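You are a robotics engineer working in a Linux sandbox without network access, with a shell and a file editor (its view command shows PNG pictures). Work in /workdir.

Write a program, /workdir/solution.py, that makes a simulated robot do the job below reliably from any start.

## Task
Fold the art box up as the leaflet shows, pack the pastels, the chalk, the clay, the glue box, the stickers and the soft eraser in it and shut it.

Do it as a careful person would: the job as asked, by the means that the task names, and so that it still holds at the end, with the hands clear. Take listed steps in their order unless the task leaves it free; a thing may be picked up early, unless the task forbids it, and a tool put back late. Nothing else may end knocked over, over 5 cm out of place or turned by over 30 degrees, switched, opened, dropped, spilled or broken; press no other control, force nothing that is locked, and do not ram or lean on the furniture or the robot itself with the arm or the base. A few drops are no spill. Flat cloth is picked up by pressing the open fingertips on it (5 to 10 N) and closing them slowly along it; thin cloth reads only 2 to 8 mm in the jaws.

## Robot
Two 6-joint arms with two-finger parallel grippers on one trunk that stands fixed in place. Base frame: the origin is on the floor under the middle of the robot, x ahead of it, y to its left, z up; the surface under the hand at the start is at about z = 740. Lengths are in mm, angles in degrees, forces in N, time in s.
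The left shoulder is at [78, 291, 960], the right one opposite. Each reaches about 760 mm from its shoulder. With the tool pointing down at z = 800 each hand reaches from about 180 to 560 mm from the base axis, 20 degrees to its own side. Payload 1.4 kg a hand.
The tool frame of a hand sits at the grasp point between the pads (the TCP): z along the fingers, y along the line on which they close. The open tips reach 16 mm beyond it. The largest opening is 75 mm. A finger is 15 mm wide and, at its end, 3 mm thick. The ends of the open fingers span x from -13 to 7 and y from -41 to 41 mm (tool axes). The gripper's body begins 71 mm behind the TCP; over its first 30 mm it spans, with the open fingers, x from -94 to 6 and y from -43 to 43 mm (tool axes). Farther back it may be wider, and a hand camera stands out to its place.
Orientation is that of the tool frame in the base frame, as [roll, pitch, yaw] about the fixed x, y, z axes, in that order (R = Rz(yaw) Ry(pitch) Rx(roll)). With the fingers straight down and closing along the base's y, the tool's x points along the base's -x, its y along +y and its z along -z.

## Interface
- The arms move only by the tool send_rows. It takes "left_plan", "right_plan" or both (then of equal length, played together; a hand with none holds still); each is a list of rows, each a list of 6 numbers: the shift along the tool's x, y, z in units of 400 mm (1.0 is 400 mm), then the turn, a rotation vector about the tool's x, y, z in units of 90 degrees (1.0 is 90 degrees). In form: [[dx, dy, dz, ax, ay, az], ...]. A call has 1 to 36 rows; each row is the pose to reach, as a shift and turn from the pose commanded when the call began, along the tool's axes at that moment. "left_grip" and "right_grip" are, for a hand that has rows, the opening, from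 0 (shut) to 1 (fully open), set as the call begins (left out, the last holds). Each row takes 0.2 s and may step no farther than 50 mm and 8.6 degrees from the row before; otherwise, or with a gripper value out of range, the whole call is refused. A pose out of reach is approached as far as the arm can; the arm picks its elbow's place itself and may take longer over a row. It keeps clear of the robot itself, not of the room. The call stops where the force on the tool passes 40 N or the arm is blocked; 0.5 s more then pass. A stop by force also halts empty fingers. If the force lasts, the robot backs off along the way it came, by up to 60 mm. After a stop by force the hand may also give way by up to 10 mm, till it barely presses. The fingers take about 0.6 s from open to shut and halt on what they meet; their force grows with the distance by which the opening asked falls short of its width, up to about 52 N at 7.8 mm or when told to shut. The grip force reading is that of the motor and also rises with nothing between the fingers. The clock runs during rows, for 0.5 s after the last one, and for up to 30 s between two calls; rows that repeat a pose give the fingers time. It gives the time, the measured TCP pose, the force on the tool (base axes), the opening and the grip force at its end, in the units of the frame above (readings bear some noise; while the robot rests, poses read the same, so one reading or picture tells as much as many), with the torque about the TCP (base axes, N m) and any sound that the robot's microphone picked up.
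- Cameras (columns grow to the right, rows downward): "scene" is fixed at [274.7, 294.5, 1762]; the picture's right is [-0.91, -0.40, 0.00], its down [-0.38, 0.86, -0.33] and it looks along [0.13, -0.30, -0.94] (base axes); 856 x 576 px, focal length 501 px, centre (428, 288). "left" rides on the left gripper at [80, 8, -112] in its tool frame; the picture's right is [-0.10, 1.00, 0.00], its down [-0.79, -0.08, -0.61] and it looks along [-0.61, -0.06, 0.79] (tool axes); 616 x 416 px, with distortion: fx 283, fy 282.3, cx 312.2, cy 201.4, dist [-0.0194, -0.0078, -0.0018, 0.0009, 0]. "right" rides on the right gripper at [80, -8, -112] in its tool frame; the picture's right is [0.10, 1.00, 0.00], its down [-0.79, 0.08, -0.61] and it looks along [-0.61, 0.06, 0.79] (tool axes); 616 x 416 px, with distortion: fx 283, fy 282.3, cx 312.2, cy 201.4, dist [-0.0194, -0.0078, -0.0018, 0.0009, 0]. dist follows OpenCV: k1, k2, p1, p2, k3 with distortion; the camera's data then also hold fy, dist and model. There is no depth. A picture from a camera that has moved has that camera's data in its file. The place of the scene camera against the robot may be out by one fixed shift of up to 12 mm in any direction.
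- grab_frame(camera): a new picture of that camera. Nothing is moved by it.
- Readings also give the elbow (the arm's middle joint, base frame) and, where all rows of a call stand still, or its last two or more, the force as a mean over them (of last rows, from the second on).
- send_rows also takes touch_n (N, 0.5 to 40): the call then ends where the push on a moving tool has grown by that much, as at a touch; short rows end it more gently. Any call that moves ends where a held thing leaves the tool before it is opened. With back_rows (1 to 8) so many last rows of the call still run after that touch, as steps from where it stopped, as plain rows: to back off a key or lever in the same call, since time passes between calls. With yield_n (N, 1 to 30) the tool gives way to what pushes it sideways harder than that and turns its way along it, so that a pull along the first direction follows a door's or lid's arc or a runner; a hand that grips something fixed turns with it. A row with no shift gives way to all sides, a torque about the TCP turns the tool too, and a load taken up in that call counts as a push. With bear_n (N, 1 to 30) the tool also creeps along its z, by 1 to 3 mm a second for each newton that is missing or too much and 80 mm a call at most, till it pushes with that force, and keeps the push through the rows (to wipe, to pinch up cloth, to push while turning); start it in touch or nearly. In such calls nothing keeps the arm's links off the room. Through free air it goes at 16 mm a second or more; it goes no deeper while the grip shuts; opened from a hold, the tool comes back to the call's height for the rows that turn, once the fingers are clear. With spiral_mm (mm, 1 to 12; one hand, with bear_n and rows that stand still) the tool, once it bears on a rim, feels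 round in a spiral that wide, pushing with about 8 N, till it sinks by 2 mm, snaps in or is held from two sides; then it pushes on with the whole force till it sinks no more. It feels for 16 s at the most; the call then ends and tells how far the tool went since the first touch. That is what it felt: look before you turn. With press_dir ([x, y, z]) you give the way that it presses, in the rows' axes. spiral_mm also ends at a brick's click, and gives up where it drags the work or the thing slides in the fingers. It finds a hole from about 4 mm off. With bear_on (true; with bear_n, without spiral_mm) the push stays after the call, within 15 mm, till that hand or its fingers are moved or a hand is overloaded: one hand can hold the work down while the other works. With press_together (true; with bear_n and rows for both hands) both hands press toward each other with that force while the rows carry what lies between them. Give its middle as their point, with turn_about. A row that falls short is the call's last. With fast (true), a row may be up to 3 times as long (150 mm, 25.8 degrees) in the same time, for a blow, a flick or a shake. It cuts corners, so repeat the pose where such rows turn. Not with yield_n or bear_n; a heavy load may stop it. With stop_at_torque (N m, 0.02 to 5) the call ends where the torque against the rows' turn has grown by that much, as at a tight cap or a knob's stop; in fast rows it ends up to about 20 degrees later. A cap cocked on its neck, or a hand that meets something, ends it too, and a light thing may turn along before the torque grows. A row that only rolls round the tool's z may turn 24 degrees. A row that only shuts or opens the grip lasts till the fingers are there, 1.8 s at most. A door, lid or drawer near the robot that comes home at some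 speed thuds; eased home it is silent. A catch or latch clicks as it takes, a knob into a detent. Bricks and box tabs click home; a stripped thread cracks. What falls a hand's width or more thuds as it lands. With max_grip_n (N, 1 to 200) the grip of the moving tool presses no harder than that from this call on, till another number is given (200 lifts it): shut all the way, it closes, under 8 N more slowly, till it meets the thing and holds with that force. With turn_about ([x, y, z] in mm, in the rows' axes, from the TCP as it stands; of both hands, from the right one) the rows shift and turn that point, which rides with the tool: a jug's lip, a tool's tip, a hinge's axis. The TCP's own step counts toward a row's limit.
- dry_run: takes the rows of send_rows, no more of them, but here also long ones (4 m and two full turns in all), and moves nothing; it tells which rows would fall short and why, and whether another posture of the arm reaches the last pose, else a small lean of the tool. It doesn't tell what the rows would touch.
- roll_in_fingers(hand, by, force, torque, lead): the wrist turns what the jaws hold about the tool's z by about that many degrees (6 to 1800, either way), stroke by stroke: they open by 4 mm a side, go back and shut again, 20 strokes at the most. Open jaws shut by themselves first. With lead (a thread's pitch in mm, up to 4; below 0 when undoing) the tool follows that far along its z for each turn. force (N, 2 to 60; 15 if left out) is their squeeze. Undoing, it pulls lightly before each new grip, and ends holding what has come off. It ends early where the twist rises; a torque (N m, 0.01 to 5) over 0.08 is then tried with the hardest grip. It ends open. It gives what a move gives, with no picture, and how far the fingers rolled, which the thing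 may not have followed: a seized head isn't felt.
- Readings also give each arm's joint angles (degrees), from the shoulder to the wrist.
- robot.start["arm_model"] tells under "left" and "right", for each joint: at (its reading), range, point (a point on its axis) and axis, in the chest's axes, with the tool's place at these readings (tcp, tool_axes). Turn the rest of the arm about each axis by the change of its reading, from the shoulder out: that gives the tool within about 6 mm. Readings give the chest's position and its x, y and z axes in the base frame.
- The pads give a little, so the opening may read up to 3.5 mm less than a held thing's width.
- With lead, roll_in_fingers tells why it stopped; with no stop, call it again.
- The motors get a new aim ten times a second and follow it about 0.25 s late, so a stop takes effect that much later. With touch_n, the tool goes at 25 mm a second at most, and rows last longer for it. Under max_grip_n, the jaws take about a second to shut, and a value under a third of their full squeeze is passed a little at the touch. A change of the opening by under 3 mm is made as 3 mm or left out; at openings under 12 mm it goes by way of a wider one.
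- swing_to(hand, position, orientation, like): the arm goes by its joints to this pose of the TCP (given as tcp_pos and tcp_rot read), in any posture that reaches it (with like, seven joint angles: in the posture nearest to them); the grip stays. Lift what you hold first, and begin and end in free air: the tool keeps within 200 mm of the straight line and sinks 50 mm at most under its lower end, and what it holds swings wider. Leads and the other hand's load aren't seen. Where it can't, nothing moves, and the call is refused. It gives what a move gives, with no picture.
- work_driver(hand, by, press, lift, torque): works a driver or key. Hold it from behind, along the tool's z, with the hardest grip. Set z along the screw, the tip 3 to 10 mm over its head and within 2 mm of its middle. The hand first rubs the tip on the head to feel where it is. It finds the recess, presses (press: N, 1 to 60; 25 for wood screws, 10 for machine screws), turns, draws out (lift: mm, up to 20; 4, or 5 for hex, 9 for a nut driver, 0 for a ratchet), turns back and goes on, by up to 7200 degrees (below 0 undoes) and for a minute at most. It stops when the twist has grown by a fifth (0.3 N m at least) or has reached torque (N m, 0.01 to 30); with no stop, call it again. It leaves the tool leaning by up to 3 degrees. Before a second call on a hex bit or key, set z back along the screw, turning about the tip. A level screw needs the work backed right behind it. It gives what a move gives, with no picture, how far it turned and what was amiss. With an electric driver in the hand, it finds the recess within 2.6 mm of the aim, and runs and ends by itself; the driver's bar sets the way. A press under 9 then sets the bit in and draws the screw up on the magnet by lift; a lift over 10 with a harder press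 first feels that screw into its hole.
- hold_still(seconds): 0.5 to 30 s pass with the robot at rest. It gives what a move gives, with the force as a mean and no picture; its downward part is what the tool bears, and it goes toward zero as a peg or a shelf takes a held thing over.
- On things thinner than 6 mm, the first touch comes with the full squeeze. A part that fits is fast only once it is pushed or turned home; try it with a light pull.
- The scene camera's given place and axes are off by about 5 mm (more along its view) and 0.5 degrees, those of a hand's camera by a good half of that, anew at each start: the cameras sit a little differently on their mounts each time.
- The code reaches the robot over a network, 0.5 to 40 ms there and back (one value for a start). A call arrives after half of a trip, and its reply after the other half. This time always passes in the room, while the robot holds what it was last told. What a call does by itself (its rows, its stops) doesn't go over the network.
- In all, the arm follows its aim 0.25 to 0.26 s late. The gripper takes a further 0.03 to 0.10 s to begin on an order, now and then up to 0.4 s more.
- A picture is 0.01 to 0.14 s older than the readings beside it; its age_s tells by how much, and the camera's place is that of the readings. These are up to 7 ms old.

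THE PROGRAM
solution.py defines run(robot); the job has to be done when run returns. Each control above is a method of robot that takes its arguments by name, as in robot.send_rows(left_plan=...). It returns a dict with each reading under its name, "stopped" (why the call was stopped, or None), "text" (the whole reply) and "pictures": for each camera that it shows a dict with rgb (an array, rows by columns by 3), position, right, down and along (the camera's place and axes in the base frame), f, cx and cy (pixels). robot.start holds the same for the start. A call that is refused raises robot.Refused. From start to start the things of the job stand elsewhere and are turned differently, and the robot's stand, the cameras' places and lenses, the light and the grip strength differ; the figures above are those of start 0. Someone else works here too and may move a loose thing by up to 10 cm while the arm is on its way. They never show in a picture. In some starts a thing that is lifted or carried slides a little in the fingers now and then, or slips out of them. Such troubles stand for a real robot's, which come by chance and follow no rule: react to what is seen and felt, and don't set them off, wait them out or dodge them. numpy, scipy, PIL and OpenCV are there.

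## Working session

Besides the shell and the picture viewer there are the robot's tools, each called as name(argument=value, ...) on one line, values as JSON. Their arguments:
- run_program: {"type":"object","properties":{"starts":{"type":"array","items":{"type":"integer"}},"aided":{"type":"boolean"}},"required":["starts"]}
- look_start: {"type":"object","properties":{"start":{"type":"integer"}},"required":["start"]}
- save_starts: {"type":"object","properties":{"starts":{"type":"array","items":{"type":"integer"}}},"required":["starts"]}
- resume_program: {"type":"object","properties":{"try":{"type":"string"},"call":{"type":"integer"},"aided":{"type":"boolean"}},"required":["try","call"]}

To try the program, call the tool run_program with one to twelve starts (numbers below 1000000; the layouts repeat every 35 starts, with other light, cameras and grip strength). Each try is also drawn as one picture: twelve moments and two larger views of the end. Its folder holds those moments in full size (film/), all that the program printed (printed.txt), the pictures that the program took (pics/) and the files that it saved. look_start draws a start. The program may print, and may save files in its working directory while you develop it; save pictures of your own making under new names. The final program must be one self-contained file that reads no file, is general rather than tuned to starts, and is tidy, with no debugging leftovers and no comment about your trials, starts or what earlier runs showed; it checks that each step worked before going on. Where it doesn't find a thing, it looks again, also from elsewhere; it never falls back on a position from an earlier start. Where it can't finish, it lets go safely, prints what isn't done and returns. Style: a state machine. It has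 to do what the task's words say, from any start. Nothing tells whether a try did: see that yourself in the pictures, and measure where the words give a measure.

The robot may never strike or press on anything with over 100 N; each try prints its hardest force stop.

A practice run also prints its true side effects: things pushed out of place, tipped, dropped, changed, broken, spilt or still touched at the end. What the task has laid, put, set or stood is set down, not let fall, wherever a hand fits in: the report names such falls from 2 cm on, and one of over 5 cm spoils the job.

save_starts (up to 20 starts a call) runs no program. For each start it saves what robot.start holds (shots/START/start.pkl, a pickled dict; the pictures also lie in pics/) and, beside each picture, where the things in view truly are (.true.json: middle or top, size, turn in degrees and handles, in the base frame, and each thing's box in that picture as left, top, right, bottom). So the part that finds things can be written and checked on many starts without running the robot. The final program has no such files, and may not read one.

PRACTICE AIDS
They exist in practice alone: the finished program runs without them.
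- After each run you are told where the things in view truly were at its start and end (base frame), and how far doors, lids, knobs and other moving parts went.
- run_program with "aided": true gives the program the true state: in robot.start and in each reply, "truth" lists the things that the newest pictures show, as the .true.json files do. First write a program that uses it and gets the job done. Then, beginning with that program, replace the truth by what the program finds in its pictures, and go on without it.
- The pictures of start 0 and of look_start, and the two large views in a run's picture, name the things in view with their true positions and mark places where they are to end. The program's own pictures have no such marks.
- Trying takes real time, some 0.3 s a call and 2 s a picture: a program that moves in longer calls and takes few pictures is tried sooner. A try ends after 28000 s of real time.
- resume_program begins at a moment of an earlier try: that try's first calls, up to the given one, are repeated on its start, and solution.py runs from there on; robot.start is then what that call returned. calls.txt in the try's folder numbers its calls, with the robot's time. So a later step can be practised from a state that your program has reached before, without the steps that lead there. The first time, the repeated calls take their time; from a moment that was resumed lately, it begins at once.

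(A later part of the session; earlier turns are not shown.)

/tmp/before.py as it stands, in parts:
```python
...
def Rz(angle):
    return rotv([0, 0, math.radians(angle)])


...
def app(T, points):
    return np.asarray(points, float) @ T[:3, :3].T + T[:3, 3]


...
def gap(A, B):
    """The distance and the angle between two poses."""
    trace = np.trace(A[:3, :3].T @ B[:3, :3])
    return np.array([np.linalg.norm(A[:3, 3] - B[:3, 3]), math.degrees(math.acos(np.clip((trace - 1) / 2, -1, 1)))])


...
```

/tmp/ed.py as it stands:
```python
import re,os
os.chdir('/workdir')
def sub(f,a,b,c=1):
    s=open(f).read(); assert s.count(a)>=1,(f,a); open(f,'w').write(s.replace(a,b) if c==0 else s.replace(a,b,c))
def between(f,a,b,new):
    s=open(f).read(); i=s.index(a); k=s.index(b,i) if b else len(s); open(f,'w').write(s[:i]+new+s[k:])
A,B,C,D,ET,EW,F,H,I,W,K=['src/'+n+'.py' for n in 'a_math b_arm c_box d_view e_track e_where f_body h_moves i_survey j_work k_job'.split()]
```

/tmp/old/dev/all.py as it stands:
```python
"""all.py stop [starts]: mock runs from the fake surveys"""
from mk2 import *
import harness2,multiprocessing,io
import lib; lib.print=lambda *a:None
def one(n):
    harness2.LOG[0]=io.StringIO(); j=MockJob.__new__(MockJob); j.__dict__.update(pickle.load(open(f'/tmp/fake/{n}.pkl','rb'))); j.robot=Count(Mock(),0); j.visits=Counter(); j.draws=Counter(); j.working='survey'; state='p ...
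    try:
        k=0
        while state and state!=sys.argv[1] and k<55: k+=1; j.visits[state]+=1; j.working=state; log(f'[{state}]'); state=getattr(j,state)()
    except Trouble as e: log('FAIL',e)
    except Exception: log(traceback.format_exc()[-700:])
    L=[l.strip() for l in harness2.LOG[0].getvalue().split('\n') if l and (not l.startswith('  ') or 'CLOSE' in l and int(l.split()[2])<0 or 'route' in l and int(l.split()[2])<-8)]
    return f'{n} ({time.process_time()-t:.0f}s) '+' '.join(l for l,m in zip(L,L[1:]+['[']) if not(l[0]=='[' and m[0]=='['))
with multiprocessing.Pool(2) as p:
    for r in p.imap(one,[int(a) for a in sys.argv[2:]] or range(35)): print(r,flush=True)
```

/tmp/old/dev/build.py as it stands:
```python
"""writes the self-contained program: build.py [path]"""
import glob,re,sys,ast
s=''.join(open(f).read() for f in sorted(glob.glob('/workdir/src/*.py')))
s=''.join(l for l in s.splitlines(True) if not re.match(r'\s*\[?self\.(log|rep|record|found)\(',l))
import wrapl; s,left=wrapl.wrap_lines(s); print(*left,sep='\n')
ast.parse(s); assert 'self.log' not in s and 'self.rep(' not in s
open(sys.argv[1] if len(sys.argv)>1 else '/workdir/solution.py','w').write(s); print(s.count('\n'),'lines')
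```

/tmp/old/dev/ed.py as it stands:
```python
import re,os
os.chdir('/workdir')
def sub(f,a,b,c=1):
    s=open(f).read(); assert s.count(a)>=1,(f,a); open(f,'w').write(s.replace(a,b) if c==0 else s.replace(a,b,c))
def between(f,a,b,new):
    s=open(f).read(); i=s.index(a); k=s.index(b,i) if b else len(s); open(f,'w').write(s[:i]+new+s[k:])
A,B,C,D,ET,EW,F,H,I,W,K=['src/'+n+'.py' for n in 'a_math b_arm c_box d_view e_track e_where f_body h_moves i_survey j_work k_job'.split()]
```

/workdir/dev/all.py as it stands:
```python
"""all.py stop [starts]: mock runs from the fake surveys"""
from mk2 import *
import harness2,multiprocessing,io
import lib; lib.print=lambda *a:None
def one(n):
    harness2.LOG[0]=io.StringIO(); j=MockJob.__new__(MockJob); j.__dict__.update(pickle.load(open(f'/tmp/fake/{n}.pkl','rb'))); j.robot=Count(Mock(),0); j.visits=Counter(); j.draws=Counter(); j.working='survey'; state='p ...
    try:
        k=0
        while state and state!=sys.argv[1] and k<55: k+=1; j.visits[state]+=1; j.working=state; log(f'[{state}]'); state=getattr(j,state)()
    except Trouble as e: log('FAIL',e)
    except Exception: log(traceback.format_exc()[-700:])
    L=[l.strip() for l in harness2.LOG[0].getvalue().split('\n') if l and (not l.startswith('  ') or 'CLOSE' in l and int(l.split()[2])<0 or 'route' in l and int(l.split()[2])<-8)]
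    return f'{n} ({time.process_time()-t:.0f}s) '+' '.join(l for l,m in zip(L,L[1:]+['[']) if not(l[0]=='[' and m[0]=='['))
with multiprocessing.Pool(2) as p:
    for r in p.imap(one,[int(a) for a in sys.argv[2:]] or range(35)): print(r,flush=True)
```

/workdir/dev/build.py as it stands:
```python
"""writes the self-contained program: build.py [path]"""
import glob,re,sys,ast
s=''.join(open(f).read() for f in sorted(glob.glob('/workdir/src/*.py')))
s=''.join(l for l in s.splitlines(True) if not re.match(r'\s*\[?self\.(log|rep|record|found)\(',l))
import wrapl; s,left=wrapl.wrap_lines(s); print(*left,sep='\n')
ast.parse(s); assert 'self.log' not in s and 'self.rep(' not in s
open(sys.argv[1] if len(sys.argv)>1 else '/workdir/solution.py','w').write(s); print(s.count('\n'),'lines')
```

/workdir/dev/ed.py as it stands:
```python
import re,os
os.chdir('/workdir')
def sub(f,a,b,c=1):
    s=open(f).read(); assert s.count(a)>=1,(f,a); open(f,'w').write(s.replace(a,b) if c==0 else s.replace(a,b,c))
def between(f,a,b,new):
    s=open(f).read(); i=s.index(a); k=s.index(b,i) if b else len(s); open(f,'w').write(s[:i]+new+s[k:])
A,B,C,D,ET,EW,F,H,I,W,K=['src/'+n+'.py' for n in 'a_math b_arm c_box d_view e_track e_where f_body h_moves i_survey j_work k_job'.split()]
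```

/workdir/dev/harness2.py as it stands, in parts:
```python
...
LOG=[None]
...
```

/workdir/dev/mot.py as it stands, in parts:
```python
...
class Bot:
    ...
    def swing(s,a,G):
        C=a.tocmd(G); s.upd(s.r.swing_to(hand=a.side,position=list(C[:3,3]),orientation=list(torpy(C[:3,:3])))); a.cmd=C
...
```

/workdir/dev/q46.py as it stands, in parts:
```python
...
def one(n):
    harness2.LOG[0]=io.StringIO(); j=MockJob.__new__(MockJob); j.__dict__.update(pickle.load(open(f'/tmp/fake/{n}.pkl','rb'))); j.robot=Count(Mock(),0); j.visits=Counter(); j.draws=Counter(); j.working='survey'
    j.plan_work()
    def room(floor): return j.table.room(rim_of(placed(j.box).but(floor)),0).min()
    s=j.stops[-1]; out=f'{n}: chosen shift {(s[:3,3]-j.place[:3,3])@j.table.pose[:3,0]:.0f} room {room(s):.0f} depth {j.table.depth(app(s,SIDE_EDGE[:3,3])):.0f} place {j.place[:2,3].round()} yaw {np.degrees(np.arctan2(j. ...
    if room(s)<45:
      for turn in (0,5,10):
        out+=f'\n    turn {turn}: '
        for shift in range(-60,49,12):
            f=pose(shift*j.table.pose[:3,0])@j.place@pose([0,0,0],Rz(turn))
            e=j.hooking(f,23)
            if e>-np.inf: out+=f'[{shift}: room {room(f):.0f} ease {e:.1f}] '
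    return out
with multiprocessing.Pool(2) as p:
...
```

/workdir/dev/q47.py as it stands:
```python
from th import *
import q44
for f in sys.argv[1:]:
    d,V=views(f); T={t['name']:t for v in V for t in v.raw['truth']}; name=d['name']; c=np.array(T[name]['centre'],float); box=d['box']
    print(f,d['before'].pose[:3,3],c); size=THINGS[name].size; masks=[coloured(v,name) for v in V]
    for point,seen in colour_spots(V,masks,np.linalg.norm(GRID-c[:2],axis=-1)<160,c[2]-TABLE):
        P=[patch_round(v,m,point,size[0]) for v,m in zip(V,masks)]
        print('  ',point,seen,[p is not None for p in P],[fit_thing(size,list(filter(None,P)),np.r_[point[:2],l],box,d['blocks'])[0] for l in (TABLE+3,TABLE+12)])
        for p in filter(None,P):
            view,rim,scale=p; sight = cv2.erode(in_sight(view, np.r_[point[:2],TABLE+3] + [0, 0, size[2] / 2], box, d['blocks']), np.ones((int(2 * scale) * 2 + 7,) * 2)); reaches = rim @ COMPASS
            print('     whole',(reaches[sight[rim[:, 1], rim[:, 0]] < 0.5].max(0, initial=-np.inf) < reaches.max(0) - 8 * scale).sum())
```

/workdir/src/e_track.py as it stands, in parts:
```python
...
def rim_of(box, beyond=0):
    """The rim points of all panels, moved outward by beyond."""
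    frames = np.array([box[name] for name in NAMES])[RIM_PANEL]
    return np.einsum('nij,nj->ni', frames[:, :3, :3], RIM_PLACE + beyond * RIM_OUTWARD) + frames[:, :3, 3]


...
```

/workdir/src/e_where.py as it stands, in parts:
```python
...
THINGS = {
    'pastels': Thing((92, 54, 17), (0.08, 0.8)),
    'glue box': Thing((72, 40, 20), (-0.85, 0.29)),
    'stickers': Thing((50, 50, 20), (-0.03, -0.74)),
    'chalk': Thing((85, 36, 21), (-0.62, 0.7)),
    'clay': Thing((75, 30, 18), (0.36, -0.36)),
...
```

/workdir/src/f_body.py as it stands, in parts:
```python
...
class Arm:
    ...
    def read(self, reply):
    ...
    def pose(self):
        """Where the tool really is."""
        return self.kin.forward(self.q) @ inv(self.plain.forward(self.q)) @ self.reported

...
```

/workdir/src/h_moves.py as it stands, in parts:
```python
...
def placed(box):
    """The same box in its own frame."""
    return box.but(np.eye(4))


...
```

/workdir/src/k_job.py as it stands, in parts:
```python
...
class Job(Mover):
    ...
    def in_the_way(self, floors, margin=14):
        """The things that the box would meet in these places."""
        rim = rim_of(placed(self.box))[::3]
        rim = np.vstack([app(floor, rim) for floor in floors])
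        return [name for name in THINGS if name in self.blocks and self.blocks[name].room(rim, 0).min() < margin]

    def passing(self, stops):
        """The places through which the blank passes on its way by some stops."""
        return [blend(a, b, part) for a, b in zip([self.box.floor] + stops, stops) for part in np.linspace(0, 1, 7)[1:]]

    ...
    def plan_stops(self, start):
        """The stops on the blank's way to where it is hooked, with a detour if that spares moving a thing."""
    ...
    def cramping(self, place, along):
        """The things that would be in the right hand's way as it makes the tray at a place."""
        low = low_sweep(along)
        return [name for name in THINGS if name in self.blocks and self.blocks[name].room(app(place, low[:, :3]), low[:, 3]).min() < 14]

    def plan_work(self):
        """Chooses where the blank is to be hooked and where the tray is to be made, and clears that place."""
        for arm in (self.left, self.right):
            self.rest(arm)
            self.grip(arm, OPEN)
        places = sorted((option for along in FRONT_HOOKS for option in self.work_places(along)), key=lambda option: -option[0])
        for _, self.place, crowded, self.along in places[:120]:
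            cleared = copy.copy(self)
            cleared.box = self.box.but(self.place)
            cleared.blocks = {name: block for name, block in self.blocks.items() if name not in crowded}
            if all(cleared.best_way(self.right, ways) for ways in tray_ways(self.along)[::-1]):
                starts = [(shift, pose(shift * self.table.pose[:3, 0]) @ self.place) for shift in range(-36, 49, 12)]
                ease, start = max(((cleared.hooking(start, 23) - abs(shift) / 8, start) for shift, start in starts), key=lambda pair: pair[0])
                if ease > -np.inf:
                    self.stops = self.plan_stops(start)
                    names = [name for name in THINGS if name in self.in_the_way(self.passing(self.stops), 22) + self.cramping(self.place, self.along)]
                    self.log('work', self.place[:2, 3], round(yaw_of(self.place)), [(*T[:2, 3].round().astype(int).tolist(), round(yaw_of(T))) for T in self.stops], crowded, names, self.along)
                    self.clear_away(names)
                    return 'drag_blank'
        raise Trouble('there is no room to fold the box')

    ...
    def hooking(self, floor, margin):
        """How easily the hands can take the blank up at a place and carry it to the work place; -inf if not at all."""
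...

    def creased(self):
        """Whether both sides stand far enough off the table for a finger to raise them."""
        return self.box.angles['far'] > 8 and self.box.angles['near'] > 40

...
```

```bash
cd /workdir/dev; cat > /tmp/e107.py <<'E'
from ed import *
sub(K,'''                starts = [(shift, pose(shift * self.table.pose[:3, 0]) @ self.place) for shift in range(-36, 49, 12)]
                ease, start = max(((cleared.hooking(start, 23) - abs(shift) / 8, start)
                                   for shift, start in starts), key=lambda pair: pair[0])
                if ease > -np.inf:
                    self.stops = self.plan_stops(start)
                    names = [name for name in THINGS if name in self.in_the_way(self.passing(self.stops), 22)
                             + self.cramping(self.place, self.along)]
''','''                ease, start = max(cleared.hooking_places(), key=lambda pair: pair[0])
                if ease > -np.inf:
                    self.stops = self.plan_stops(start)
                    names = [name for name in THINGS if name in self.in_the_way(self.passing(self.stops), 22)
                             + self.in_the_way([self.place], 10) + self.cramping(self.place, self.along)]
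''')
sub(K,'''    def creased(self):''','''    def hooking_places(self):
        """The places (worth, pose) for hooking the blank: near the work place, with room for its lid to swing."""
        rim = rim_of(placed(self.box))
        for shift, turn in itertools.product(range(-36, 49, 12), (0, 5, 10)):
            floor = pose(shift * self.table.pose[:3, 0]) @ self.place @ pose([0, 0, 0], Rz(turn))
            tight = max(55 - self.table.room(app(floor, rim), 0).min(), 0)
            yield self.hooking(floor, 23) - abs(shift) / 8 - turn / 4 - tight / 6, floor

    def creased(self):''')
E
PYTHONPATH=. python3 /tmp/e107.py
python3 - <<'E'
s=open('q46.py').read()
i=s.index("    if room(s)<45:"); k=s.index("    return out")
s=s[:i]+"    out+=' turn %.0f stops %d'%(gap(s,j.place)[1],len(j.stops))+' parked '+str(harness2.LOG[0].getvalue().count('park'))\n"+s[k:]
open('q47.py','w').write(s)
E
python3 q47.py 2>&1 | sed 's/chosen //; s/table yaw.*turn/turn/' | cut -c1-120 | paste - - | column -t -s$'\t'
```

```text
Traceback (most recent call last):
  File "/tmp/e107.py", line 2, in <module>
    sub(K,'''                starts = [(shift, pose(shift * self.table.pose[:3, 0]) @ self.place) for shift in range(-36, 49, 12)]
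    ~~~^^^^^^^^^^^^^^^^^^^^^^^^^^^^^^^^^^^^^^^^^^^^^^^^^^^^^^^^^^^^^^^^^^^^^^^^^^^^^^^^^^^^^^^^^^^^^^^^^^^^^^^^^^^^^^^^^^^^^^^^^^^
  File "/tmp/ed.py", line 4, in sub
    s=open(f).read(); assert s.count(a)>=1,(f,a); open(f,'w').write(s.replace(a,b) if c==0 else s.replace(a,b,c))
                             ^^^^^^^^^^^^^
AssertionError: ('src/k_job.py', '                starts = [(shift, pose(shift * self.table.pose[:3, 0]) @ self.place) for shift in range(-36, 49, 12)]\n                ease, start = max(((cleared.hooking(start, 23) - abs(shift) / 8, start)\n                                   for shift, start in starts), key=lambda pair: pair[0])\n                if ease > -np.inf:\n                    self.stops = self.plan_stops(start)\n                    names = [name for name in THINGS if name in self.in_the_way(self.passing(self.stops), 22)\n                             + self.cramping(self.place, self.along)]\n')
bash: column: command not found
```

```bash
cd /workdir/dev; sed -n '/def plan_work/,/def clear_away/p' ../src/k_job.py | tail -14; diff /tmp/ed.py ed.py && echo ed same
```

```text
            cleared.box = self.box.but(self.place)
            cleared.blocks = {name: block for name, block in self.blocks.items() if name not in crowded}
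            if all(cleared.best_way(self.right, ways) for ways in tray_ways(self.along)[::-1]):
                starts = [(shift, pose(shift * self.table.pose[:3, 0]) @ self.place) for shift in range(-36, 49, 12)]
                ease, start = max(((cleared.hooking(start, 23) - abs(shift) / 8, start) for shift, start in starts), key=lambda pair: pair[0])
                if ease > -np.inf:
                    self.stops = self.plan_stops(start)
                    names = [name for name in THINGS if name in self.in_the_way(self.passing(self.stops), 22) + self.cramping(self.place, self.along)]
                    self.log('work', self.place[:2, 3], round(yaw_of(self.place)), [(*T[:2, 3].round().astype(int).tolist(), round(yaw_of(T))) for T in self.stops], crowded, names, self.along)
                    self.clear_away(names)
                    return 'drag_blank'
        raise Trouble('there is no room to fold the box')

    def clear_away(self, names, floors=()):
ed same
```

```bash
cd /workdir/dev; cat > /tmp/e107.py <<'E'
from ed import *
between(K,"                starts = [(shift, pose(shift * self.table","                if ease > -np.inf:","                ease, start = max(cleared.hooking_places(), key=lambda pair: pair[0])\n")
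sub(K,"self.in_the_way(self.passing(self.stops), 22) + self.cramping(","self.in_the_way(self.passing(self.stops), 22) + self.in_the_way([self.place], 10) + self.cramping(")
sub(K,'''    def creased(self):''','''    def hooking_places(self):
        """The places (worth, pose) for hooking the blank: near the work place, with room for its lid to swing."""
        rim = rim_of(placed(self.box))
        for shift, turn in itertools.product(range(-36, 49, 12), (0, 5, 10)):
            floor = pose(shift * self.table.pose[:3, 0]) @ self.place @ pose([0, 0, 0], Rz(turn))
            tight = max(55 - self.table.room(app(floor, rim), 0).min(), 0)
            yield self.hooking(floor, 23) - abs(shift) / 8 - turn / 4 - tight / 6, floor

    def creased(self):''')
E
PYTHONPATH=. python3 /tmp/e107.py && python3 q47.py 2>&1 | sed 's/chosen //; s/table yaw.*turn/turn/' | cut -c1-120
```

```text
0: shift 0 room 143 depth -30 place [415. -34.] yaw -20 turn 0 stops 1 parked 0
1: shift 12 room 63 depth 32 place [415. -50.] yaw -20 turn 0 stops 1 parked 0
2: shift -36 room 100 depth -25 place [415. -82.] yaw -20 turn 10 stops 1 parked 0
3: shift 0 room 61 depth 43 place [400. -34.] yaw -15 turn 10 stops 1 parked 0
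4: shift 0 room 157 depth -74 place [ 400. -130.] yaw -15 turn 0 stops 2 parked 0
5: shift 0 room 69 depth 65 place [415. -50.] yaw -20 turn 5 stops 2 parked 0
6: shift 0 room 65 depth 46 place [400. -50.] yaw -20 turn 10 stops 1 parked 0
7: shift 0 room 196 depth -74 place [ 400. -130.] yaw -15 turn 0 stops 2 parked 0
8: shift 0 room 64 depth 46 place [400. -50.] yaw -15 turn 5 stops 1 parked 0
9: shift 0 room 145 depth -30 place [415. -66.] yaw -20 turn 0 stops 1 parked 0
10: shift -24 room 48 depth 46 place [415. -82.] yaw -20 turn 0 stops 2 parked 0
11: shift 0 room 140 depth -30 place [415. -66.] yaw -20 turn 0 stops 1 parked 0
12: shift -12 room 96 depth -19 place [400. -50.] yaw -15 turn 10 stops 1 parked 0
13: shift 0 room 178 depth -54 place [ 400. -114.] yaw -10 turn 0 stops 1 parked 0
14: shift -12 room 92 depth -19 place [400. -50.] yaw -15 turn 10 stops 1 parked 0
15: shift -12 room 72 depth -19 place [400. -82.] yaw -15 turn 10 stops 1 parked 0
16: shift 12 room 59 depth 32 place [415. -82.] yaw -20 turn 0 stops 1 parked 0
17: shift 0 room 73 depth 50 place [400. -66.] yaw -15 turn 0 stops 1 parked 0
18: shift 24 room 48 depth 29 place [400.  -2.] yaw -20 turn 0 stops 1 parked 0
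19: shift 0 room 149 depth -35 place [415. -98.] yaw -15 turn 0 stops 1 parked 0
20: shift -12 room 128 depth -19 place [400. -98.] yaw -15 turn 10 stops 2 parked 0
21: shift 12 room 44 depth 32 place [415. -50.] yaw -20 turn 0 stops 2 parked 0
22: shift 0 room 82 depth 50 place [400. -82.] yaw -15 turn 0 stops 1 parked 0
23: shift 12 room 32 depth 32 place [415. -66.] yaw -20 turn 0 stops 1 parked 0
24: shift 0 room 147 depth -80 place [415. -50.] yaw -20 turn 0 stops 1 parked 0
25: shift -12 room 88 depth -19 place [400. -98.] yaw -15 turn 10 stops 1 parked 0
26: shift -12 room 56 depth 31 place [400. -98.] yaw -10 turn 5 stops 1 parked 0
27: shift 12 room 49 depth 32 place [415. -66.] yaw -20 turn 0 stops 1 parked 0
28: shift 0 room 160 depth -35 place [415. -98.] yaw -15 turn 0 stops 1 parked 0
29: shift 0 room 61 depth -35 place [415. -82.] yaw -20 turn 5 stops 1 parked 0
30: shift 12 room 46 depth 32 place [415. -50.] yaw -20 turn 0 stops 2 parked 0
31: shift 0 room 139 depth -30 place [415. -50.] yaw -20 turn 0 stops 1 parked 0
32: shift -12 room 105 depth -19 place [400. -34.] yaw -15 turn 10 stops 1 parked 0
33: shift -12 room 132 depth -19 place [400. -98.] yaw -15 turn 10 stops 1 parked 0
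34: shift 0 room 112 depth -80 place [415. -34.] yaw -20 turn 0 stops 1 parked 0
```

```bash
cd /workdir/dev; timeout 560 python3 all.py front_ears 2>&1 | cut -c1-170 | grep -E "FAIL|Error|CLOSE|route|Trace" ; echo done; python3 build.py; cd ..; diff bak/solution_106.py solution.py; cp solution.py bak/solution_109.py
```

```text
done

2996 lines
2611,2613c2611
<                 starts = [(shift, pose(shift * self.table.pose[:3, 0]) @ self.place) for shift in range(-36, 49, 12)]
<                 ease, start = max(((cleared.hooking(start, 23) - abs(shift) / 8, start)
<                                    for shift, start in starts), key=lambda pair: pair[0])
---
>                 ease, start = max(cleared.hooking_places(), key=lambda pair: pair[0])
2617c2615
<                              + self.cramping(self.place, self.along)]
---
>                              + self.in_the_way([self.place], 10) + self.cramping(self.place, self.along)]
2641a2640,2647
> 
>     def hooking_places(self):
>         """The places (worth, pose) for hooking the blank: near the work place, with room for its lid to swing."""
>         rim = rim_of(placed(self.box))
>         for shift, turn in itertools.product(range(-36, 49, 12), (0, 5, 10)):
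>             floor = pose(shift * self.table.pose[:3, 0]) @ self.place @ pose([0, 0, 0], Rz(turn))
>             tight = max(55 - self.table.room(app(floor, rim), 0).min(), 0)
>             yield self.hooking(floor, 23) - abs(shift) / 8 - turn / 4 - tight / 6, floor
```

run_program(starts=[3059,3060,3061,3062,3063,3064,3065,3066,3067,3068,3069,3070])

```text
start 3059: the program ran to its end; ended at 887 s after 488 calls; force stops 0; side effects: none; picture: runs/109_start3059/film.png
truly, at the start (base frame, mm): art box middle [403.0, -8.0, 741.0], turned 13.0 degrees; pastels middle [376.0, 423.0, 748.0], turned -135.0 degrees; art box inside top [402.0, -6.0, 743.0], turned 13.0 degrees; chalk middle [529.0, 366.0, 750.0], turned 22.0 degrees; clay middle [485.0, 473.0, 749.0], turned 177.0 degrees; glue box middle [393.0, -315.0, 750.0], turned -177.0 degrees; stickers middle [608.0, -388.0, 750.0], turned 114.0 degrees; soft eraser middle [532.0, -308.0, 748.0], turned -16.0 degrees; art box lid middle [354.0, 208.0, 741.0], turned to -0.0 degrees (shut 90.0, open 0.0); art box left front ear middle [303.0, -146.0, 741.0], turned to -0.0 degrees (shut 90.0, open 0.0); art box wall top middle [435.0, -148.0, 741.0], turned to -0.0 degrees (shut 90.0, open 0.0); art box inner wall middle [441.0, -176.0, 741.0], turned to -0.0 degrees (shut 90.0, open 0.0); art box front wall middle [428.0, -119.0, 741.0], turned to -0.0 degrees (shut 90.0, open 0.0); art box left lid wing middle [238.0, 185.0, 741.0], turned to 0.0 degrees (shut 90.0, open 0.0); art box back wall middle [378.0, 102.0, 741.0], turned to -0.0 degrees (shut 90.0, open 0.0); art box lid flap middle [331.0, 309.0, 741.0], turned to 0.0 degrees (shut 90.0, open 0.0)
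truly, at the end (base frame, mm): art box wall top middle [389.0, -118.0, 795.0], turned to 88.8 degrees (shut 90.0, open 0.0); art box front wall middle [389.0, -122.0, 768.0], turned to 89.5 degrees (shut 90.0, open 0.0); art box inner wall middle [388.0, -115.0, 769.0], turned to 90.4 degrees (shut 90.0, open 0.0); art box lid flap middle [387.0, -110.0, 767.0], turned to 85.7 degrees (shut 90.0, open 0.0); art box back wall middle [362.0, 51.0, 768.0], turned to 87.7 degrees (shut 90.0, open 0.0); art box left side middle [275.0, -52.0, 768.0], turned to 89.7 degrees (shut 90.0, open 0.0); art box left lid wing middle [279.0, -47.0, 771.0], turned to 88.1 degrees (shut 90.0, open 0.0); art box lid middle [375.0, -29.0, 792.0], turned to 94.1 degrees (shut 90.0, open 0.0); art box right lid wing middle [472.0, -16.0, 771.0], turned to 88.2 degrees (shut 90.0, open 0.0); art box right side middle [476.0, -20.0, 768.0], turned to 89.8 degrees (shut 90.0, open 0.0)
truly, parts that move: art box lid turns from 90 (shut) to 0 (open) degrees: -0 at the start, -1.4 to 94.6 on the way, 94.1 at the end; art box left front ear turns from 90 (shut) to 0 (open) degrees: -0 at the start, -76.4 to 144.7 on the way, 89.6 at the end; art box wall top turns from 90 (shut) to 0 (open) degrees: -0 at the start, -0 to 97.4 on the way, 88.8 at the end; art box inner wall turns from 90 (shut) to 0 (open) degrees: -0 at the start, -0 to 120.2 on the way, 90.4 at the end; art box front wall turns from 90 (shut) to 0 (open) degrees: -0 at the start, -0 to 90.5 on the way, 89.5 at the end; art box left lid wing turns from 90 (shut) to 0 (open) degrees: 0 at the start, 0 to 150.1 on the way, 88.1 at the end; art box back wall turns from 90 (shut) to 0 (open) degrees: -0 at the start, -2 to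 90.5 on the way, 87.7 at the end; art box lid flap turns from 90 (shut) to 0 (open) degrees: 0 at the start, -1.3 to 148.2 on the way, 85.7 at the end
The box is folded up, packed and shut.

start 3060: the program ran to its end; ended at 985 s after 535 calls; force stops 0; side effects: none; picture: runs/109_start3060/film.png
truly, at the start (base frame, mm): art box middle [398.0, -75.0, 741.0], turned 10.0 degrees; pastels middle [432.0, 431.0, 748.0], turned -141.0 degrees; art box inside top [398.0, -73.0, 743.0], turned 10.0 degrees; chalk middle [446.0, 319.0, 750.0], turned -176.0 degrees; clay middle [551.0, 182.0, 749.0], turned 129.0 degrees; glue box middle [322.0, -381.0, 750.0], turned 33.0 degrees; stickers middle [505.0, -386.0, 750.0], turned 54.0 degrees; soft eraser middle [516.0, -298.0, 748.0], turned 26.0 degrees; art box left front ear middle [291.0, -208.0, 741.0], turned to -0.0 degrees (shut 90.0, open 0.0); art box left side middle [272.0, -97.0, 741.0], turned to 0.0 degrees (shut 90.0, open 0.0); art box front wall middle [418.0, -187.0, 741.0], turned to -0.0 degrees (shut 90.0, open 0.0); art box wall top middle [423.0, -216.0, 741.0], turned to -0.0 degrees (shut 90.0, open 0.0); art box inner wall middle [428.0, -245.0, 741.0], turned to -0.0 degrees (shut 90.0, open 0.0); art box left back ear middle [253.0, 14.0, 741.0], turned to 0.0 degrees (shut 90.0, open 0.0); art box lid flap middle [343.0, 245.0, 741.0], turned to -0.0 degrees (shut 90.0, open 0.0); art box back wall middle [379.0, 37.0, 741.0], turned to -0.0 degrees (shut 90.0, open 0.0)
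truly, at the end (base frame, mm): art box wall top middle [389.0, -125.0, 795.0], turned to 86.5 degrees (shut 90.0, open 0.0); art box front wall middle [389.0, -128.0, 768.0], turned to 89.5 degrees (shut 90.0, open 0.0); art box inner wall middle [388.0, -121.0, 769.0], turned to 92.7 degrees (shut 90.0, open 0.0); art box lid flap middle [387.0, -117.0, 767.0], turned to 85.6 degrees (shut 90.0, open 0.0); art box left side middle [275.0, -58.0, 768.0], turned to 89.7 degrees (shut 90.0, open 0.0); art box left lid wing middle [280.0, -53.0, 771.0], turned to 90.9 degrees (shut 90.0, open 0.0); art box lid middle [375.0, -36.0, 792.0], turned to 94.2 degrees (shut 90.0, open 0.0); art box back wall middle [363.0, 44.0, 768.0], turned to 87.7 degrees (shut 90.0, open 0.0); art box right lid wing middle [471.0, -24.0, 771.0], turned to 91.7 degrees (shut 90.0, open 0.0); art box right side middle [476.0, -27.0, 768.0], turned to 89.7 degrees (shut 90.0, open 0.0)
truly, parts that move: art box left front ear turns from 90 (shut) to 0 (open) degrees: -0 at the start, -77.2 to 144.7 on the way, 89.6 at the end; art box left side turns from 90 (shut) to 0 (open) degrees: 0 at the start, -0.1 to 160.9 on the way, 89.7 at the end; art box front wall turns from 90 (shut) to 0 (open) degrees: -0 at the start, -0 to 90.5 on the way, 89.5 at the end; art box wall top turns from 90 (shut) to 0 (open) degrees: -0 at the start, -0 to 96.9 on the way, 86.5 at the end; art box inner wall turns from 90 (shut) to 0 (open) degrees: -0 at the start, -0 to 120.1 on the way, 92.7 at the end; art box left back ear turns from 90 (shut) to 0 (open) degrees: 0 at the start, -77.2 to 172 on the way, 89.5 at the end; art box lid flap turns from 90 (shut) to 0 (open) degrees: -0 at the start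, -0.9 to 148.8 on the way, 85.6 at the end; art box back wall turns from 90 (shut) to 0 (open) degrees: -0 at the start, -2.1 to 90.5 on the way, 87.7 at the end
The box is folded up, packed and shut.

start 3061: the program ran to its end; ended at 926 s after 514 calls; force stops 0; side effects: none; picture: runs/109_start3061/film.png
truly, at the start (base frame, mm): art box middle [413.0, -116.0, 741.0], turned 26.0 degrees; pastels middle [370.0, 312.0, 748.0], turned -41.0 degrees; art box inside top [413.0, -114.0, 743.0], turned 26.0 degrees; chalk middle [500.0, 343.0, 750.0], turned 82.0 degrees; clay middle [652.0, 404.0, 749.0], turned -50.0 degrees; glue box middle [652.0, -415.0, 750.0], turned 164.0 degrees; stickers middle [485.0, -396.0, 750.0], turned 83.0 degrees; soft eraser middle [301.0, -321.0, 748.0], turned 56.0 degrees; art box lid middle [317.0, 83.0, 741.0], turned to -0.0 degrees (shut 90.0, open 0.0); art box lid flap middle [272.0, 177.0, 741.0], turned to 0.0 degrees (shut 90.0, open 0.0); art box left side middle [298.0, -172.0, 741.0], turned to 0.0 degrees (shut 90.0, open 0.0); art box right lid wing middle [421.0, 138.0, 741.0], turned to 0.0 degrees (shut 90.0, open 0.0); art box left lid wing middle [210.0, 35.0, 741.0], turned to 0.0 degrees (shut 90.0, open 0.0); art box back wall middle [364.0, -14.0, 741.0], turned to -0.0 degrees (shut 90.0, open 0.0); art box left back ear middle [249.0, -70.0, 741.0], turned to 0.0 degrees (shut 90.0, open 0.0); art box left front ear middle [347.0, -273.0, 741.0], turned to -0.0 degrees (shut 90.0, open 0.0)
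truly, at the end (base frame, mm): art box middle [423.0, -86.0, 741.0], turned 9.0 degrees; art box wall top middle [436.0, -168.0, 795.0], turned to 89.9 degrees (shut 90.0, open 0.0); art box front wall middle [437.0, -172.0, 768.0], turned to 89.5 degrees (shut 90.0, open 0.0); art box inner wall middle [435.0, -165.0, 768.0], turned to 89.4 degrees (shut 90.0, open 0.0); art box lid flap middle [435.0, -160.0, 770.0], turned to 86.7 degrees (shut 90.0, open 0.0); art box left side middle [323.0, -102.0, 768.0], turned to 89.8 degrees (shut 90.0, open 0.0); art box left lid wing middle [327.0, -97.0, 773.0], turned to 90.8 degrees (shut 90.0, open 0.0); art box lid middle [422.0, -79.0, 793.0], turned to 93.1 degrees (shut 90.0, open 0.0); art box right lid wing middle [518.0, -67.0, 773.0], turned to 91.7 degrees (shut 90.0, open 0.0); art box right side middle [524.0, -70.0, 768.0], turned to 89.7 degrees (shut 90.0, open 0.0); art box back wall middle [410.0, 1.0, 768.0], turned to 87.7 degrees (shut 90.0, open 0.0)
truly, parts that move: art box lid turns from 90 (shut) to 0 (open) degrees: -0 at the start, -1.2 to 94.4 on the way, 93.1 at the end; art box lid flap turns from 90 (shut) to 0 (open) degrees: 0 at the start, -0.5 to 149.3 on the way, 86.7 at the end; art box left side turns from 90 (shut) to 0 (open) degrees: 0 at the start, 0 to 161.3 on the way, 89.8 at the end; art box right lid wing turns from 90 (shut) to 0 (open) degrees: 0 at the start, -0.2 to 156.2 on the way, 91.7 at the end; art box left lid wing turns from 90 (shut) to 0 (open) degrees: 0 at the start, 0 to 154.5 on the way, 90.8 at the end; art box back wall turns from 90 (shut) to 0 (open) degrees: -0 at the start, -2.2 to 90.5 on the way, 87.7 at the end; art box left back ear turns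 from 90 (shut) to 0 (open) degrees: 0 at the start, -78.6 to 172 on the way, 89.5 at the end; art box left front ear turns from 90 (shut) to 0 (open) degrees: -0 at the start, -78.7 to 144.8 on the way, 89.6 at the end
The box is folded up, packed and shut.

start 3062: the program ran to its end; ended at 940 s after 522 calls; force stops 0; side effects: none; picture: runs/109_start3062/film.png
truly, at the start (base frame, mm): art box middle [388.0, -19.0, 741.0], turned 33.0 degrees; pastels middle [285.0, 435.0, 748.0], turned 178.0 degrees; art box inside top [387.0, -18.0, 743.0], turned 33.0 degrees; chalk middle [553.0, 328.0, 750.0], turned 92.0 degrees; clay middle [459.0, 424.0, 749.0], turned 20.0 degrees; glue box middle [310.0, -338.0, 750.0], turned 4.0 degrees; stickers middle [481.0, -402.0, 750.0], turned 2.0 degrees; soft eraser middle [403.0, -310.0, 748.0], turned 119.0 degrees; art box left side middle [280.0, -89.0, 741.0], turned to 0.0 degrees (shut 90.0, open 0.0); art box left front ear middle [342.0, -183.0, 741.0], turned to -0.0 degrees (shut 90.0, open 0.0); art box front wall middle [449.0, -114.0, 741.0], turned to -0.0 degrees (shut 90.0, open 0.0); art box left back ear middle [219.0, 6.0, 741.0], turned to 0.0 degrees (shut 90.0, open 0.0); art box wall top middle [466.0, -139.0, 741.0], turned to -0.0 degrees (shut 90.0, open 0.0); art box back wall middle [326.0, 76.0, 741.0], turned to -0.0 degrees (shut 90.0, open 0.0); art box lid middle [267.0, 167.0, 741.0], turned to -0.0 degrees (shut 90.0, open 0.0); art box inner wall middle [482.0, -164.0, 741.0], turned to -0.0 degrees (shut 90.0, open 0.0)
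truly, at the end (base frame, mm): art box middle [373.0, -38.0, 741.0], turned 10.0 degrees; art box inside top [373.0, -36.0, 743.0], turned 10.0 degrees; art box wall top middle [387.0, -120.0, 795.0], turned to 90.2 degrees (shut 90.0, open 0.0); art box front wall middle [388.0, -123.0, 768.0], turned to 89.5 degrees (shut 90.0, open 0.0); art box inner wall middle [387.0, -116.0, 768.0], turned to 89.0 degrees (shut 90.0, open 0.0); art box lid flap middle [386.0, -112.0, 766.0], turned to 85.3 degrees (shut 90.0, open 0.0); art box left side middle [273.0, -56.0, 768.0], turned to 89.7 degrees (shut 90.0, open 0.0); art box back wall middle [358.0, 48.0, 768.0], turned to 87.8 degrees (shut 90.0, open 0.0); art box left lid wing middle [277.0, -50.0, 770.0], turned to 91.2 degrees (shut 90.0, open 0.0); art box lid middle [372.0, -31.0, 791.0], turned to 94.5 degrees (shut 90.0, open 0.0); art box right side middle [473.0, -20.0, 768.0], turned to 89.7 degrees (shut 90.0, open 0.0); art kit leaflet middle [721.0, -125.0, 873.0], turned -107.0 degrees
truly, parts that move: art box left side turns from 90 (shut) to 0 (open) degrees: 0 at the start, 0 to 160.9 on the way, 89.7 at the end; art box left front ear turns from 90 (shut) to 0 (open) degrees: -0 at the start, -77.6 to 145.4 on the way, 89.6 at the end; art box front wall turns from 90 (shut) to 0 (open) degrees: -0 at the start, -0 to 90.5 on the way, 89.5 at the end; art box left back ear turns from 90 (shut) to 0 (open) degrees: 0 at the start, -77.5 to 172 on the way, 89.5 at the end; art box wall top turns from 90 (shut) to 0 (open) degrees: -0 at the start, -0 to 97.4 on the way, 90.2 at the end; art box back wall turns from 90 (shut) to 0 (open) degrees: -0 at the start, -0.2 to 90.5 on the way, 87.8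 at the end; art box lid turns from 90 (shut) to 0 (open) degrees: -0 at the start, -1.3 to 94.5 on the way, 94.5 at the end; art box inner wall turns from 90 (shut) to 0 (open) degrees: -0 at the start, -0 to 120.1 on the way, 89 at the end
The box is folded up, packed and shut.

start 3063: the program ran to its end; ended at 908 s after 511 calls; force stops 0; side effects: none; picture: runs/109_start3063/film.png
truly, at the start (base frame, mm): art box middle [391.0, 58.0, 741.0], turned 0.0 degrees; pastels middle [464.0, 501.0, 748.0], turned 71.0 degrees; art box inside top [391.0, 59.0, 743.0], turned 0.0 degrees; chalk middle [658.0, 325.0, 750.0], turned -161.0 degrees; clay middle [620.0, 460.0, 749.0], turned 82.0 degrees; glue box middle [668.0, -281.0, 750.0], turned -37.0 degrees; stickers middle [513.0, -237.0, 750.0], turned -68.0 degrees; soft eraser middle [329.0, -288.0, 748.0], turned -168.0 degrees; art box left front ear middle [263.0, -55.0, 741.0], turned to -0.0 degrees (shut 90.0, open 0.0); art box left side middle [263.0, 58.0, 741.0], turned to 0.0 degrees (shut 90.0, open 0.0); art box front wall middle [391.0, -56.0, 741.0], turned to -0.0 degrees (shut 90.0, open 0.0); art box wall top middle [391.0, -85.0, 741.0], turned to -0.0 degrees (shut 90.0, open 0.0); art box inner wall middle [391.0, -115.0, 741.0], turned to -0.0 degrees (shut 90.0, open 0.0); art box left back ear middle [263.0, 170.0, 741.0], turned to 0.0 degrees (shut 90.0, open 0.0); art box right front ear middle [519.0, -55.0, 741.0], turned to -0.0 degrees (shut 90.0, open 0.0); art box back wall middle [391.0, 171.0, 741.0], turned to -0.0 degrees (shut 90.0, open 0.0)
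truly, at the end (base frame, mm): art box wall top middle [387.0, -128.0, 795.0], turned to 89.0 degrees (shut 90.0, open 0.0); art box front wall middle [387.0, -131.0, 768.0], turned to 89.5 degrees (shut 90.0, open 0.0); art box inner wall middle [386.0, -124.0, 769.0], turned to 90.3 degrees (shut 90.0, open 0.0); art box lid flap middle [385.0, -120.0, 766.0], turned to 85.3 degrees (shut 90.0, open 0.0); art box left side middle [273.0, -61.0, 768.0], turned to 89.7 degrees (shut 90.0, open 0.0); art box lid middle [373.0, -38.0, 791.0], turned to 94.5 degrees (shut 90.0, open 0.0); art box left lid wing middle [277.0, -56.0, 770.0], turned to 88.1 degrees (shut 90.0, open 0.0); art box back wall middle [361.0, 41.0, 768.0], turned to 87.8 degrees (shut 90.0, open 0.0); art box right lid wing middle [470.0, -26.0, 770.0], turned to 88.2 degrees (shut 90.0, open 0.0); art box right side middle [474.0, -30.0, 768.0], turned to 89.7 degrees (shut 90.0, open 0.0)
truly, parts that move: art box left front ear turns from 90 (shut) to 0 (open) degrees: -0 at the start, -77.9 to 144.6 on the way, 89.6 at the end; art box left side turns from 90 (shut) to 0 (open) degrees: 0 at the start, 0 to 161 on the way, 89.7 at the end; art box front wall turns from 90 (shut) to 0 (open) degrees: -0 at the start, -0 to 90.5 on the way, 89.5 at the end; art box wall top turns from 90 (shut) to 0 (open) degrees: -0 at the start, -0 to 97.3 on the way, 89 at the end; art box inner wall turns from 90 (shut) to 0 (open) degrees: -0 at the start, -0 to 120.9 on the way, 90.3 at the end; art box left back ear turns from 90 (shut) to 0 (open) degrees: 0 at the start, -77.9 to 172 on the way, 89.6 at the end; art box right front ear turns from 90 (shut) to 0 (open) degrees: -0 at the start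, -70.8 to 143.7 on the way, 89.6 at the end; art box back wall turns from 90 (shut) to 0 (open) degrees: -0 at the start, -2 to 90.5 on the way, 87.8 at the end
The box is folded up, packed and shut.

start 3064: the program ran to its end; ended at 986 s after 532 calls; force stops 0; side effects: none; picture: runs/109_start3064/film.png
truly, at the start (base frame, mm): art box middle [503.0, -105.0, 741.0], turned -13.0 degrees; pastels middle [371.0, 359.0, 748.0], turned 46.0 degrees; art box inside top [503.0, -103.0, 743.0], turned -13.0 degrees; chalk middle [490.0, 315.0, 750.0], turned -165.0 degrees; clay middle [389.0, 228.0, 749.0], turned 109.0 degrees; glue box middle [514.0, -483.0, 750.0], turned -155.0 degrees; stickers middle [756.0, -469.0, 750.0], turned -60.0 degrees; soft eraser middle [618.0, -385.0, 748.0], turned 51.0 degrees; art box left back ear middle [404.0, 34.0, 741.0], turned to 0.0 degrees (shut 90.0, open 0.0); art box left lid wing middle [439.0, 140.0, 741.0], turned to 0.0 degrees (shut 90.0, open 0.0); art box left side middle [378.0, -76.0, 741.0], turned to 0.0 degrees (shut 90.0, open 0.0); art box back wall middle [528.0, 5.0, 741.0], turned to -0.0 degrees (shut 90.0, open 0.0); art box lid middle [553.0, 111.0, 741.0], turned to 0.0 degrees (shut 90.0, open 0.0); art box left front ear middle [353.0, -186.0, 741.0], turned to -0.0 degrees (shut 90.0, open 0.0); art box lid flap middle [576.0, 211.0, 741.0], turned to 0.0 degrees (shut 90.0, open 0.0); art box front wall middle [477.0, -215.0, 741.0], turned to -0.0 degrees (shut 90.0, open 0.0)
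truly, at the end (base frame, mm): art box inside top [399.0, -59.0, 743.0], turned 9.0 degrees; art box wall top middle [412.0, -143.0, 795.0], turned to 89.6 degrees (shut 90.0, open 0.0); art box front wall middle [412.0, -146.0, 768.0], turned to 89.5 degrees (shut 90.0, open 0.0); art box inner wall middle [411.0, -139.0, 768.0], turned to 89.6 degrees (shut 90.0, open 0.0); art box lid flap middle [411.0, -134.0, 766.0], turned to 85.2 degrees (shut 90.0, open 0.0); art box left side middle [298.0, -76.0, 768.0], turned to 89.7 degrees (shut 90.0, open 0.0); art box left lid wing middle [303.0, -71.0, 770.0], turned to 91.2 degrees (shut 90.0, open 0.0); art box lid middle [398.0, -53.0, 791.0], turned to 94.5 degrees (shut 90.0, open 0.0); art box back wall middle [385.0, 26.0, 768.0], turned to 87.8 degrees (shut 90.0, open 0.0); art box right lid wing middle [493.0, -41.0, 770.0], turned to 91.4 degrees (shut 90.0, open 0.0); art box right side middle [499.0, -44.0, 768.0], turned to 89.7 degrees (shut 90.0, open 0.0)
truly, parts that move: art box left back ear turns from 90 (shut) to 0 (open) degrees: 0 at the start, -77.9 to 172 on the way, 89.5 at the end; art box left lid wing turns from 90 (shut) to 0 (open) degrees: 0 at the start, 0 to 155.4 on the way, 91.2 at the end; art box left side turns from 90 (shut) to 0 (open) degrees: 0 at the start, -0.8 to 161 on the way, 89.7 at the end; art box back wall turns from 90 (shut) to 0 (open) degrees: -0 at the start, -2.1 to 90.5 on the way, 87.8 at the end; art box lid turns from 90 (shut) to 0 (open) degrees: 0 at the start, -0.9 to 94.6 on the way, 94.5 at the end; art box left front ear turns from 90 (shut) to 0 (open) degrees: -0 at the start, -77.9 to 145.2 on the way, 89.6 at the end; art box lid flap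 turns from 90 (shut) to 0 (open) degrees: 0 at the start, -0.3 to 149.1 on the way, 85.2 at the end; art box front wall turns from 90 (shut) to 0 (open) degrees: -0 at the start, -0 to 90.5 on the way, 89.5 at the end
The box is folded up, packed and shut.

start 3065: the program ran to its end; ended at 934 s after 487 calls; force stops 0; side effects: none; picture: runs/109_start3065/film.png
truly, at the start (base frame, mm): art box middle [421.0, -136.0, 741.0], turned -25.0 degrees; pastels middle [622.0, 241.0, 748.0], turned 16.0 degrees; art box inside top [422.0, -134.0, 743.0], turned -25.0 degrees; chalk middle [446.0, 326.0, 750.0], turned 128.0 degrees; clay middle [467.0, 427.0, 749.0], turned 37.0 degrees; glue box middle [300.0, -379.0, 750.0], turned 158.0 degrees; stickers middle [565.0, -382.0, 750.0], turned -81.0 degrees; soft eraser middle [365.0, -464.0, 748.0], turned 33.0 degrees; art box left front ear middle [258.0, -184.0, 741.0], turned to -0.0 degrees (shut 90.0, open 0.0); art box left side middle [305.0, -82.0, 741.0], turned to 0.0 degrees (shut 90.0, open 0.0); art box front wall middle [374.0, -238.0, 741.0], turned to -0.0 degrees (shut 90.0, open 0.0); art box wall top middle [361.0, -266.0, 741.0], turned to -0.0 degrees (shut 90.0, open 0.0); art box inner wall middle [349.0, -292.0, 741.0], turned to -0.0 degrees (shut 90.0, open 0.0); art box left back ear middle [352.0, 20.0, 741.0], turned to 0.0 degrees (shut 90.0, open 0.0); art box back wall middle [469.0, -33.0, 741.0], turned to -0.0 degrees (shut 90.0, open 0.0); art box right front ear middle [491.0, -291.0, 741.0], turned to -0.0 degrees (shut 90.0, open 0.0)
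truly, at the end (base frame, mm): art box middle [371.0, -60.0, 741.0], turned 10.0 degrees; art box wall top middle [386.0, -142.0, 795.0], turned to 87.9 degrees (shut 90.0, open 0.0); art box front wall middle [386.0, -146.0, 768.0], turned to 89.5 degrees (shut 90.0, open 0.0); art box inner wall middle [385.0, -138.0, 769.0], turned to 91.3 degrees (shut 90.0, open 0.0); art box lid flap middle [384.0, -134.0, 768.0], turned to 85.9 degrees (shut 90.0, open 0.0); art box left side middle [271.0, -78.0, 768.0], turned to 89.7 degrees (shut 90.0, open 0.0); art box left lid wing middle [274.0, -73.0, 772.0], turned to 88.1 degrees (shut 90.0, open 0.0); art box lid middle [370.0, -53.0, 792.0], turned to 93.9 degrees (shut 90.0, open 0.0); art box back wall middle [356.0, 26.0, 768.0], turned to 87.7 degrees (shut 90.0, open 0.0); art box right lid wing middle [467.0, -39.0, 772.0], turned to 88.6 degrees (shut 90.0, open 0.0); art box right side middle [471.0, -42.0, 768.0], turned to 90.0 degrees (shut 90.0, open 0.0)
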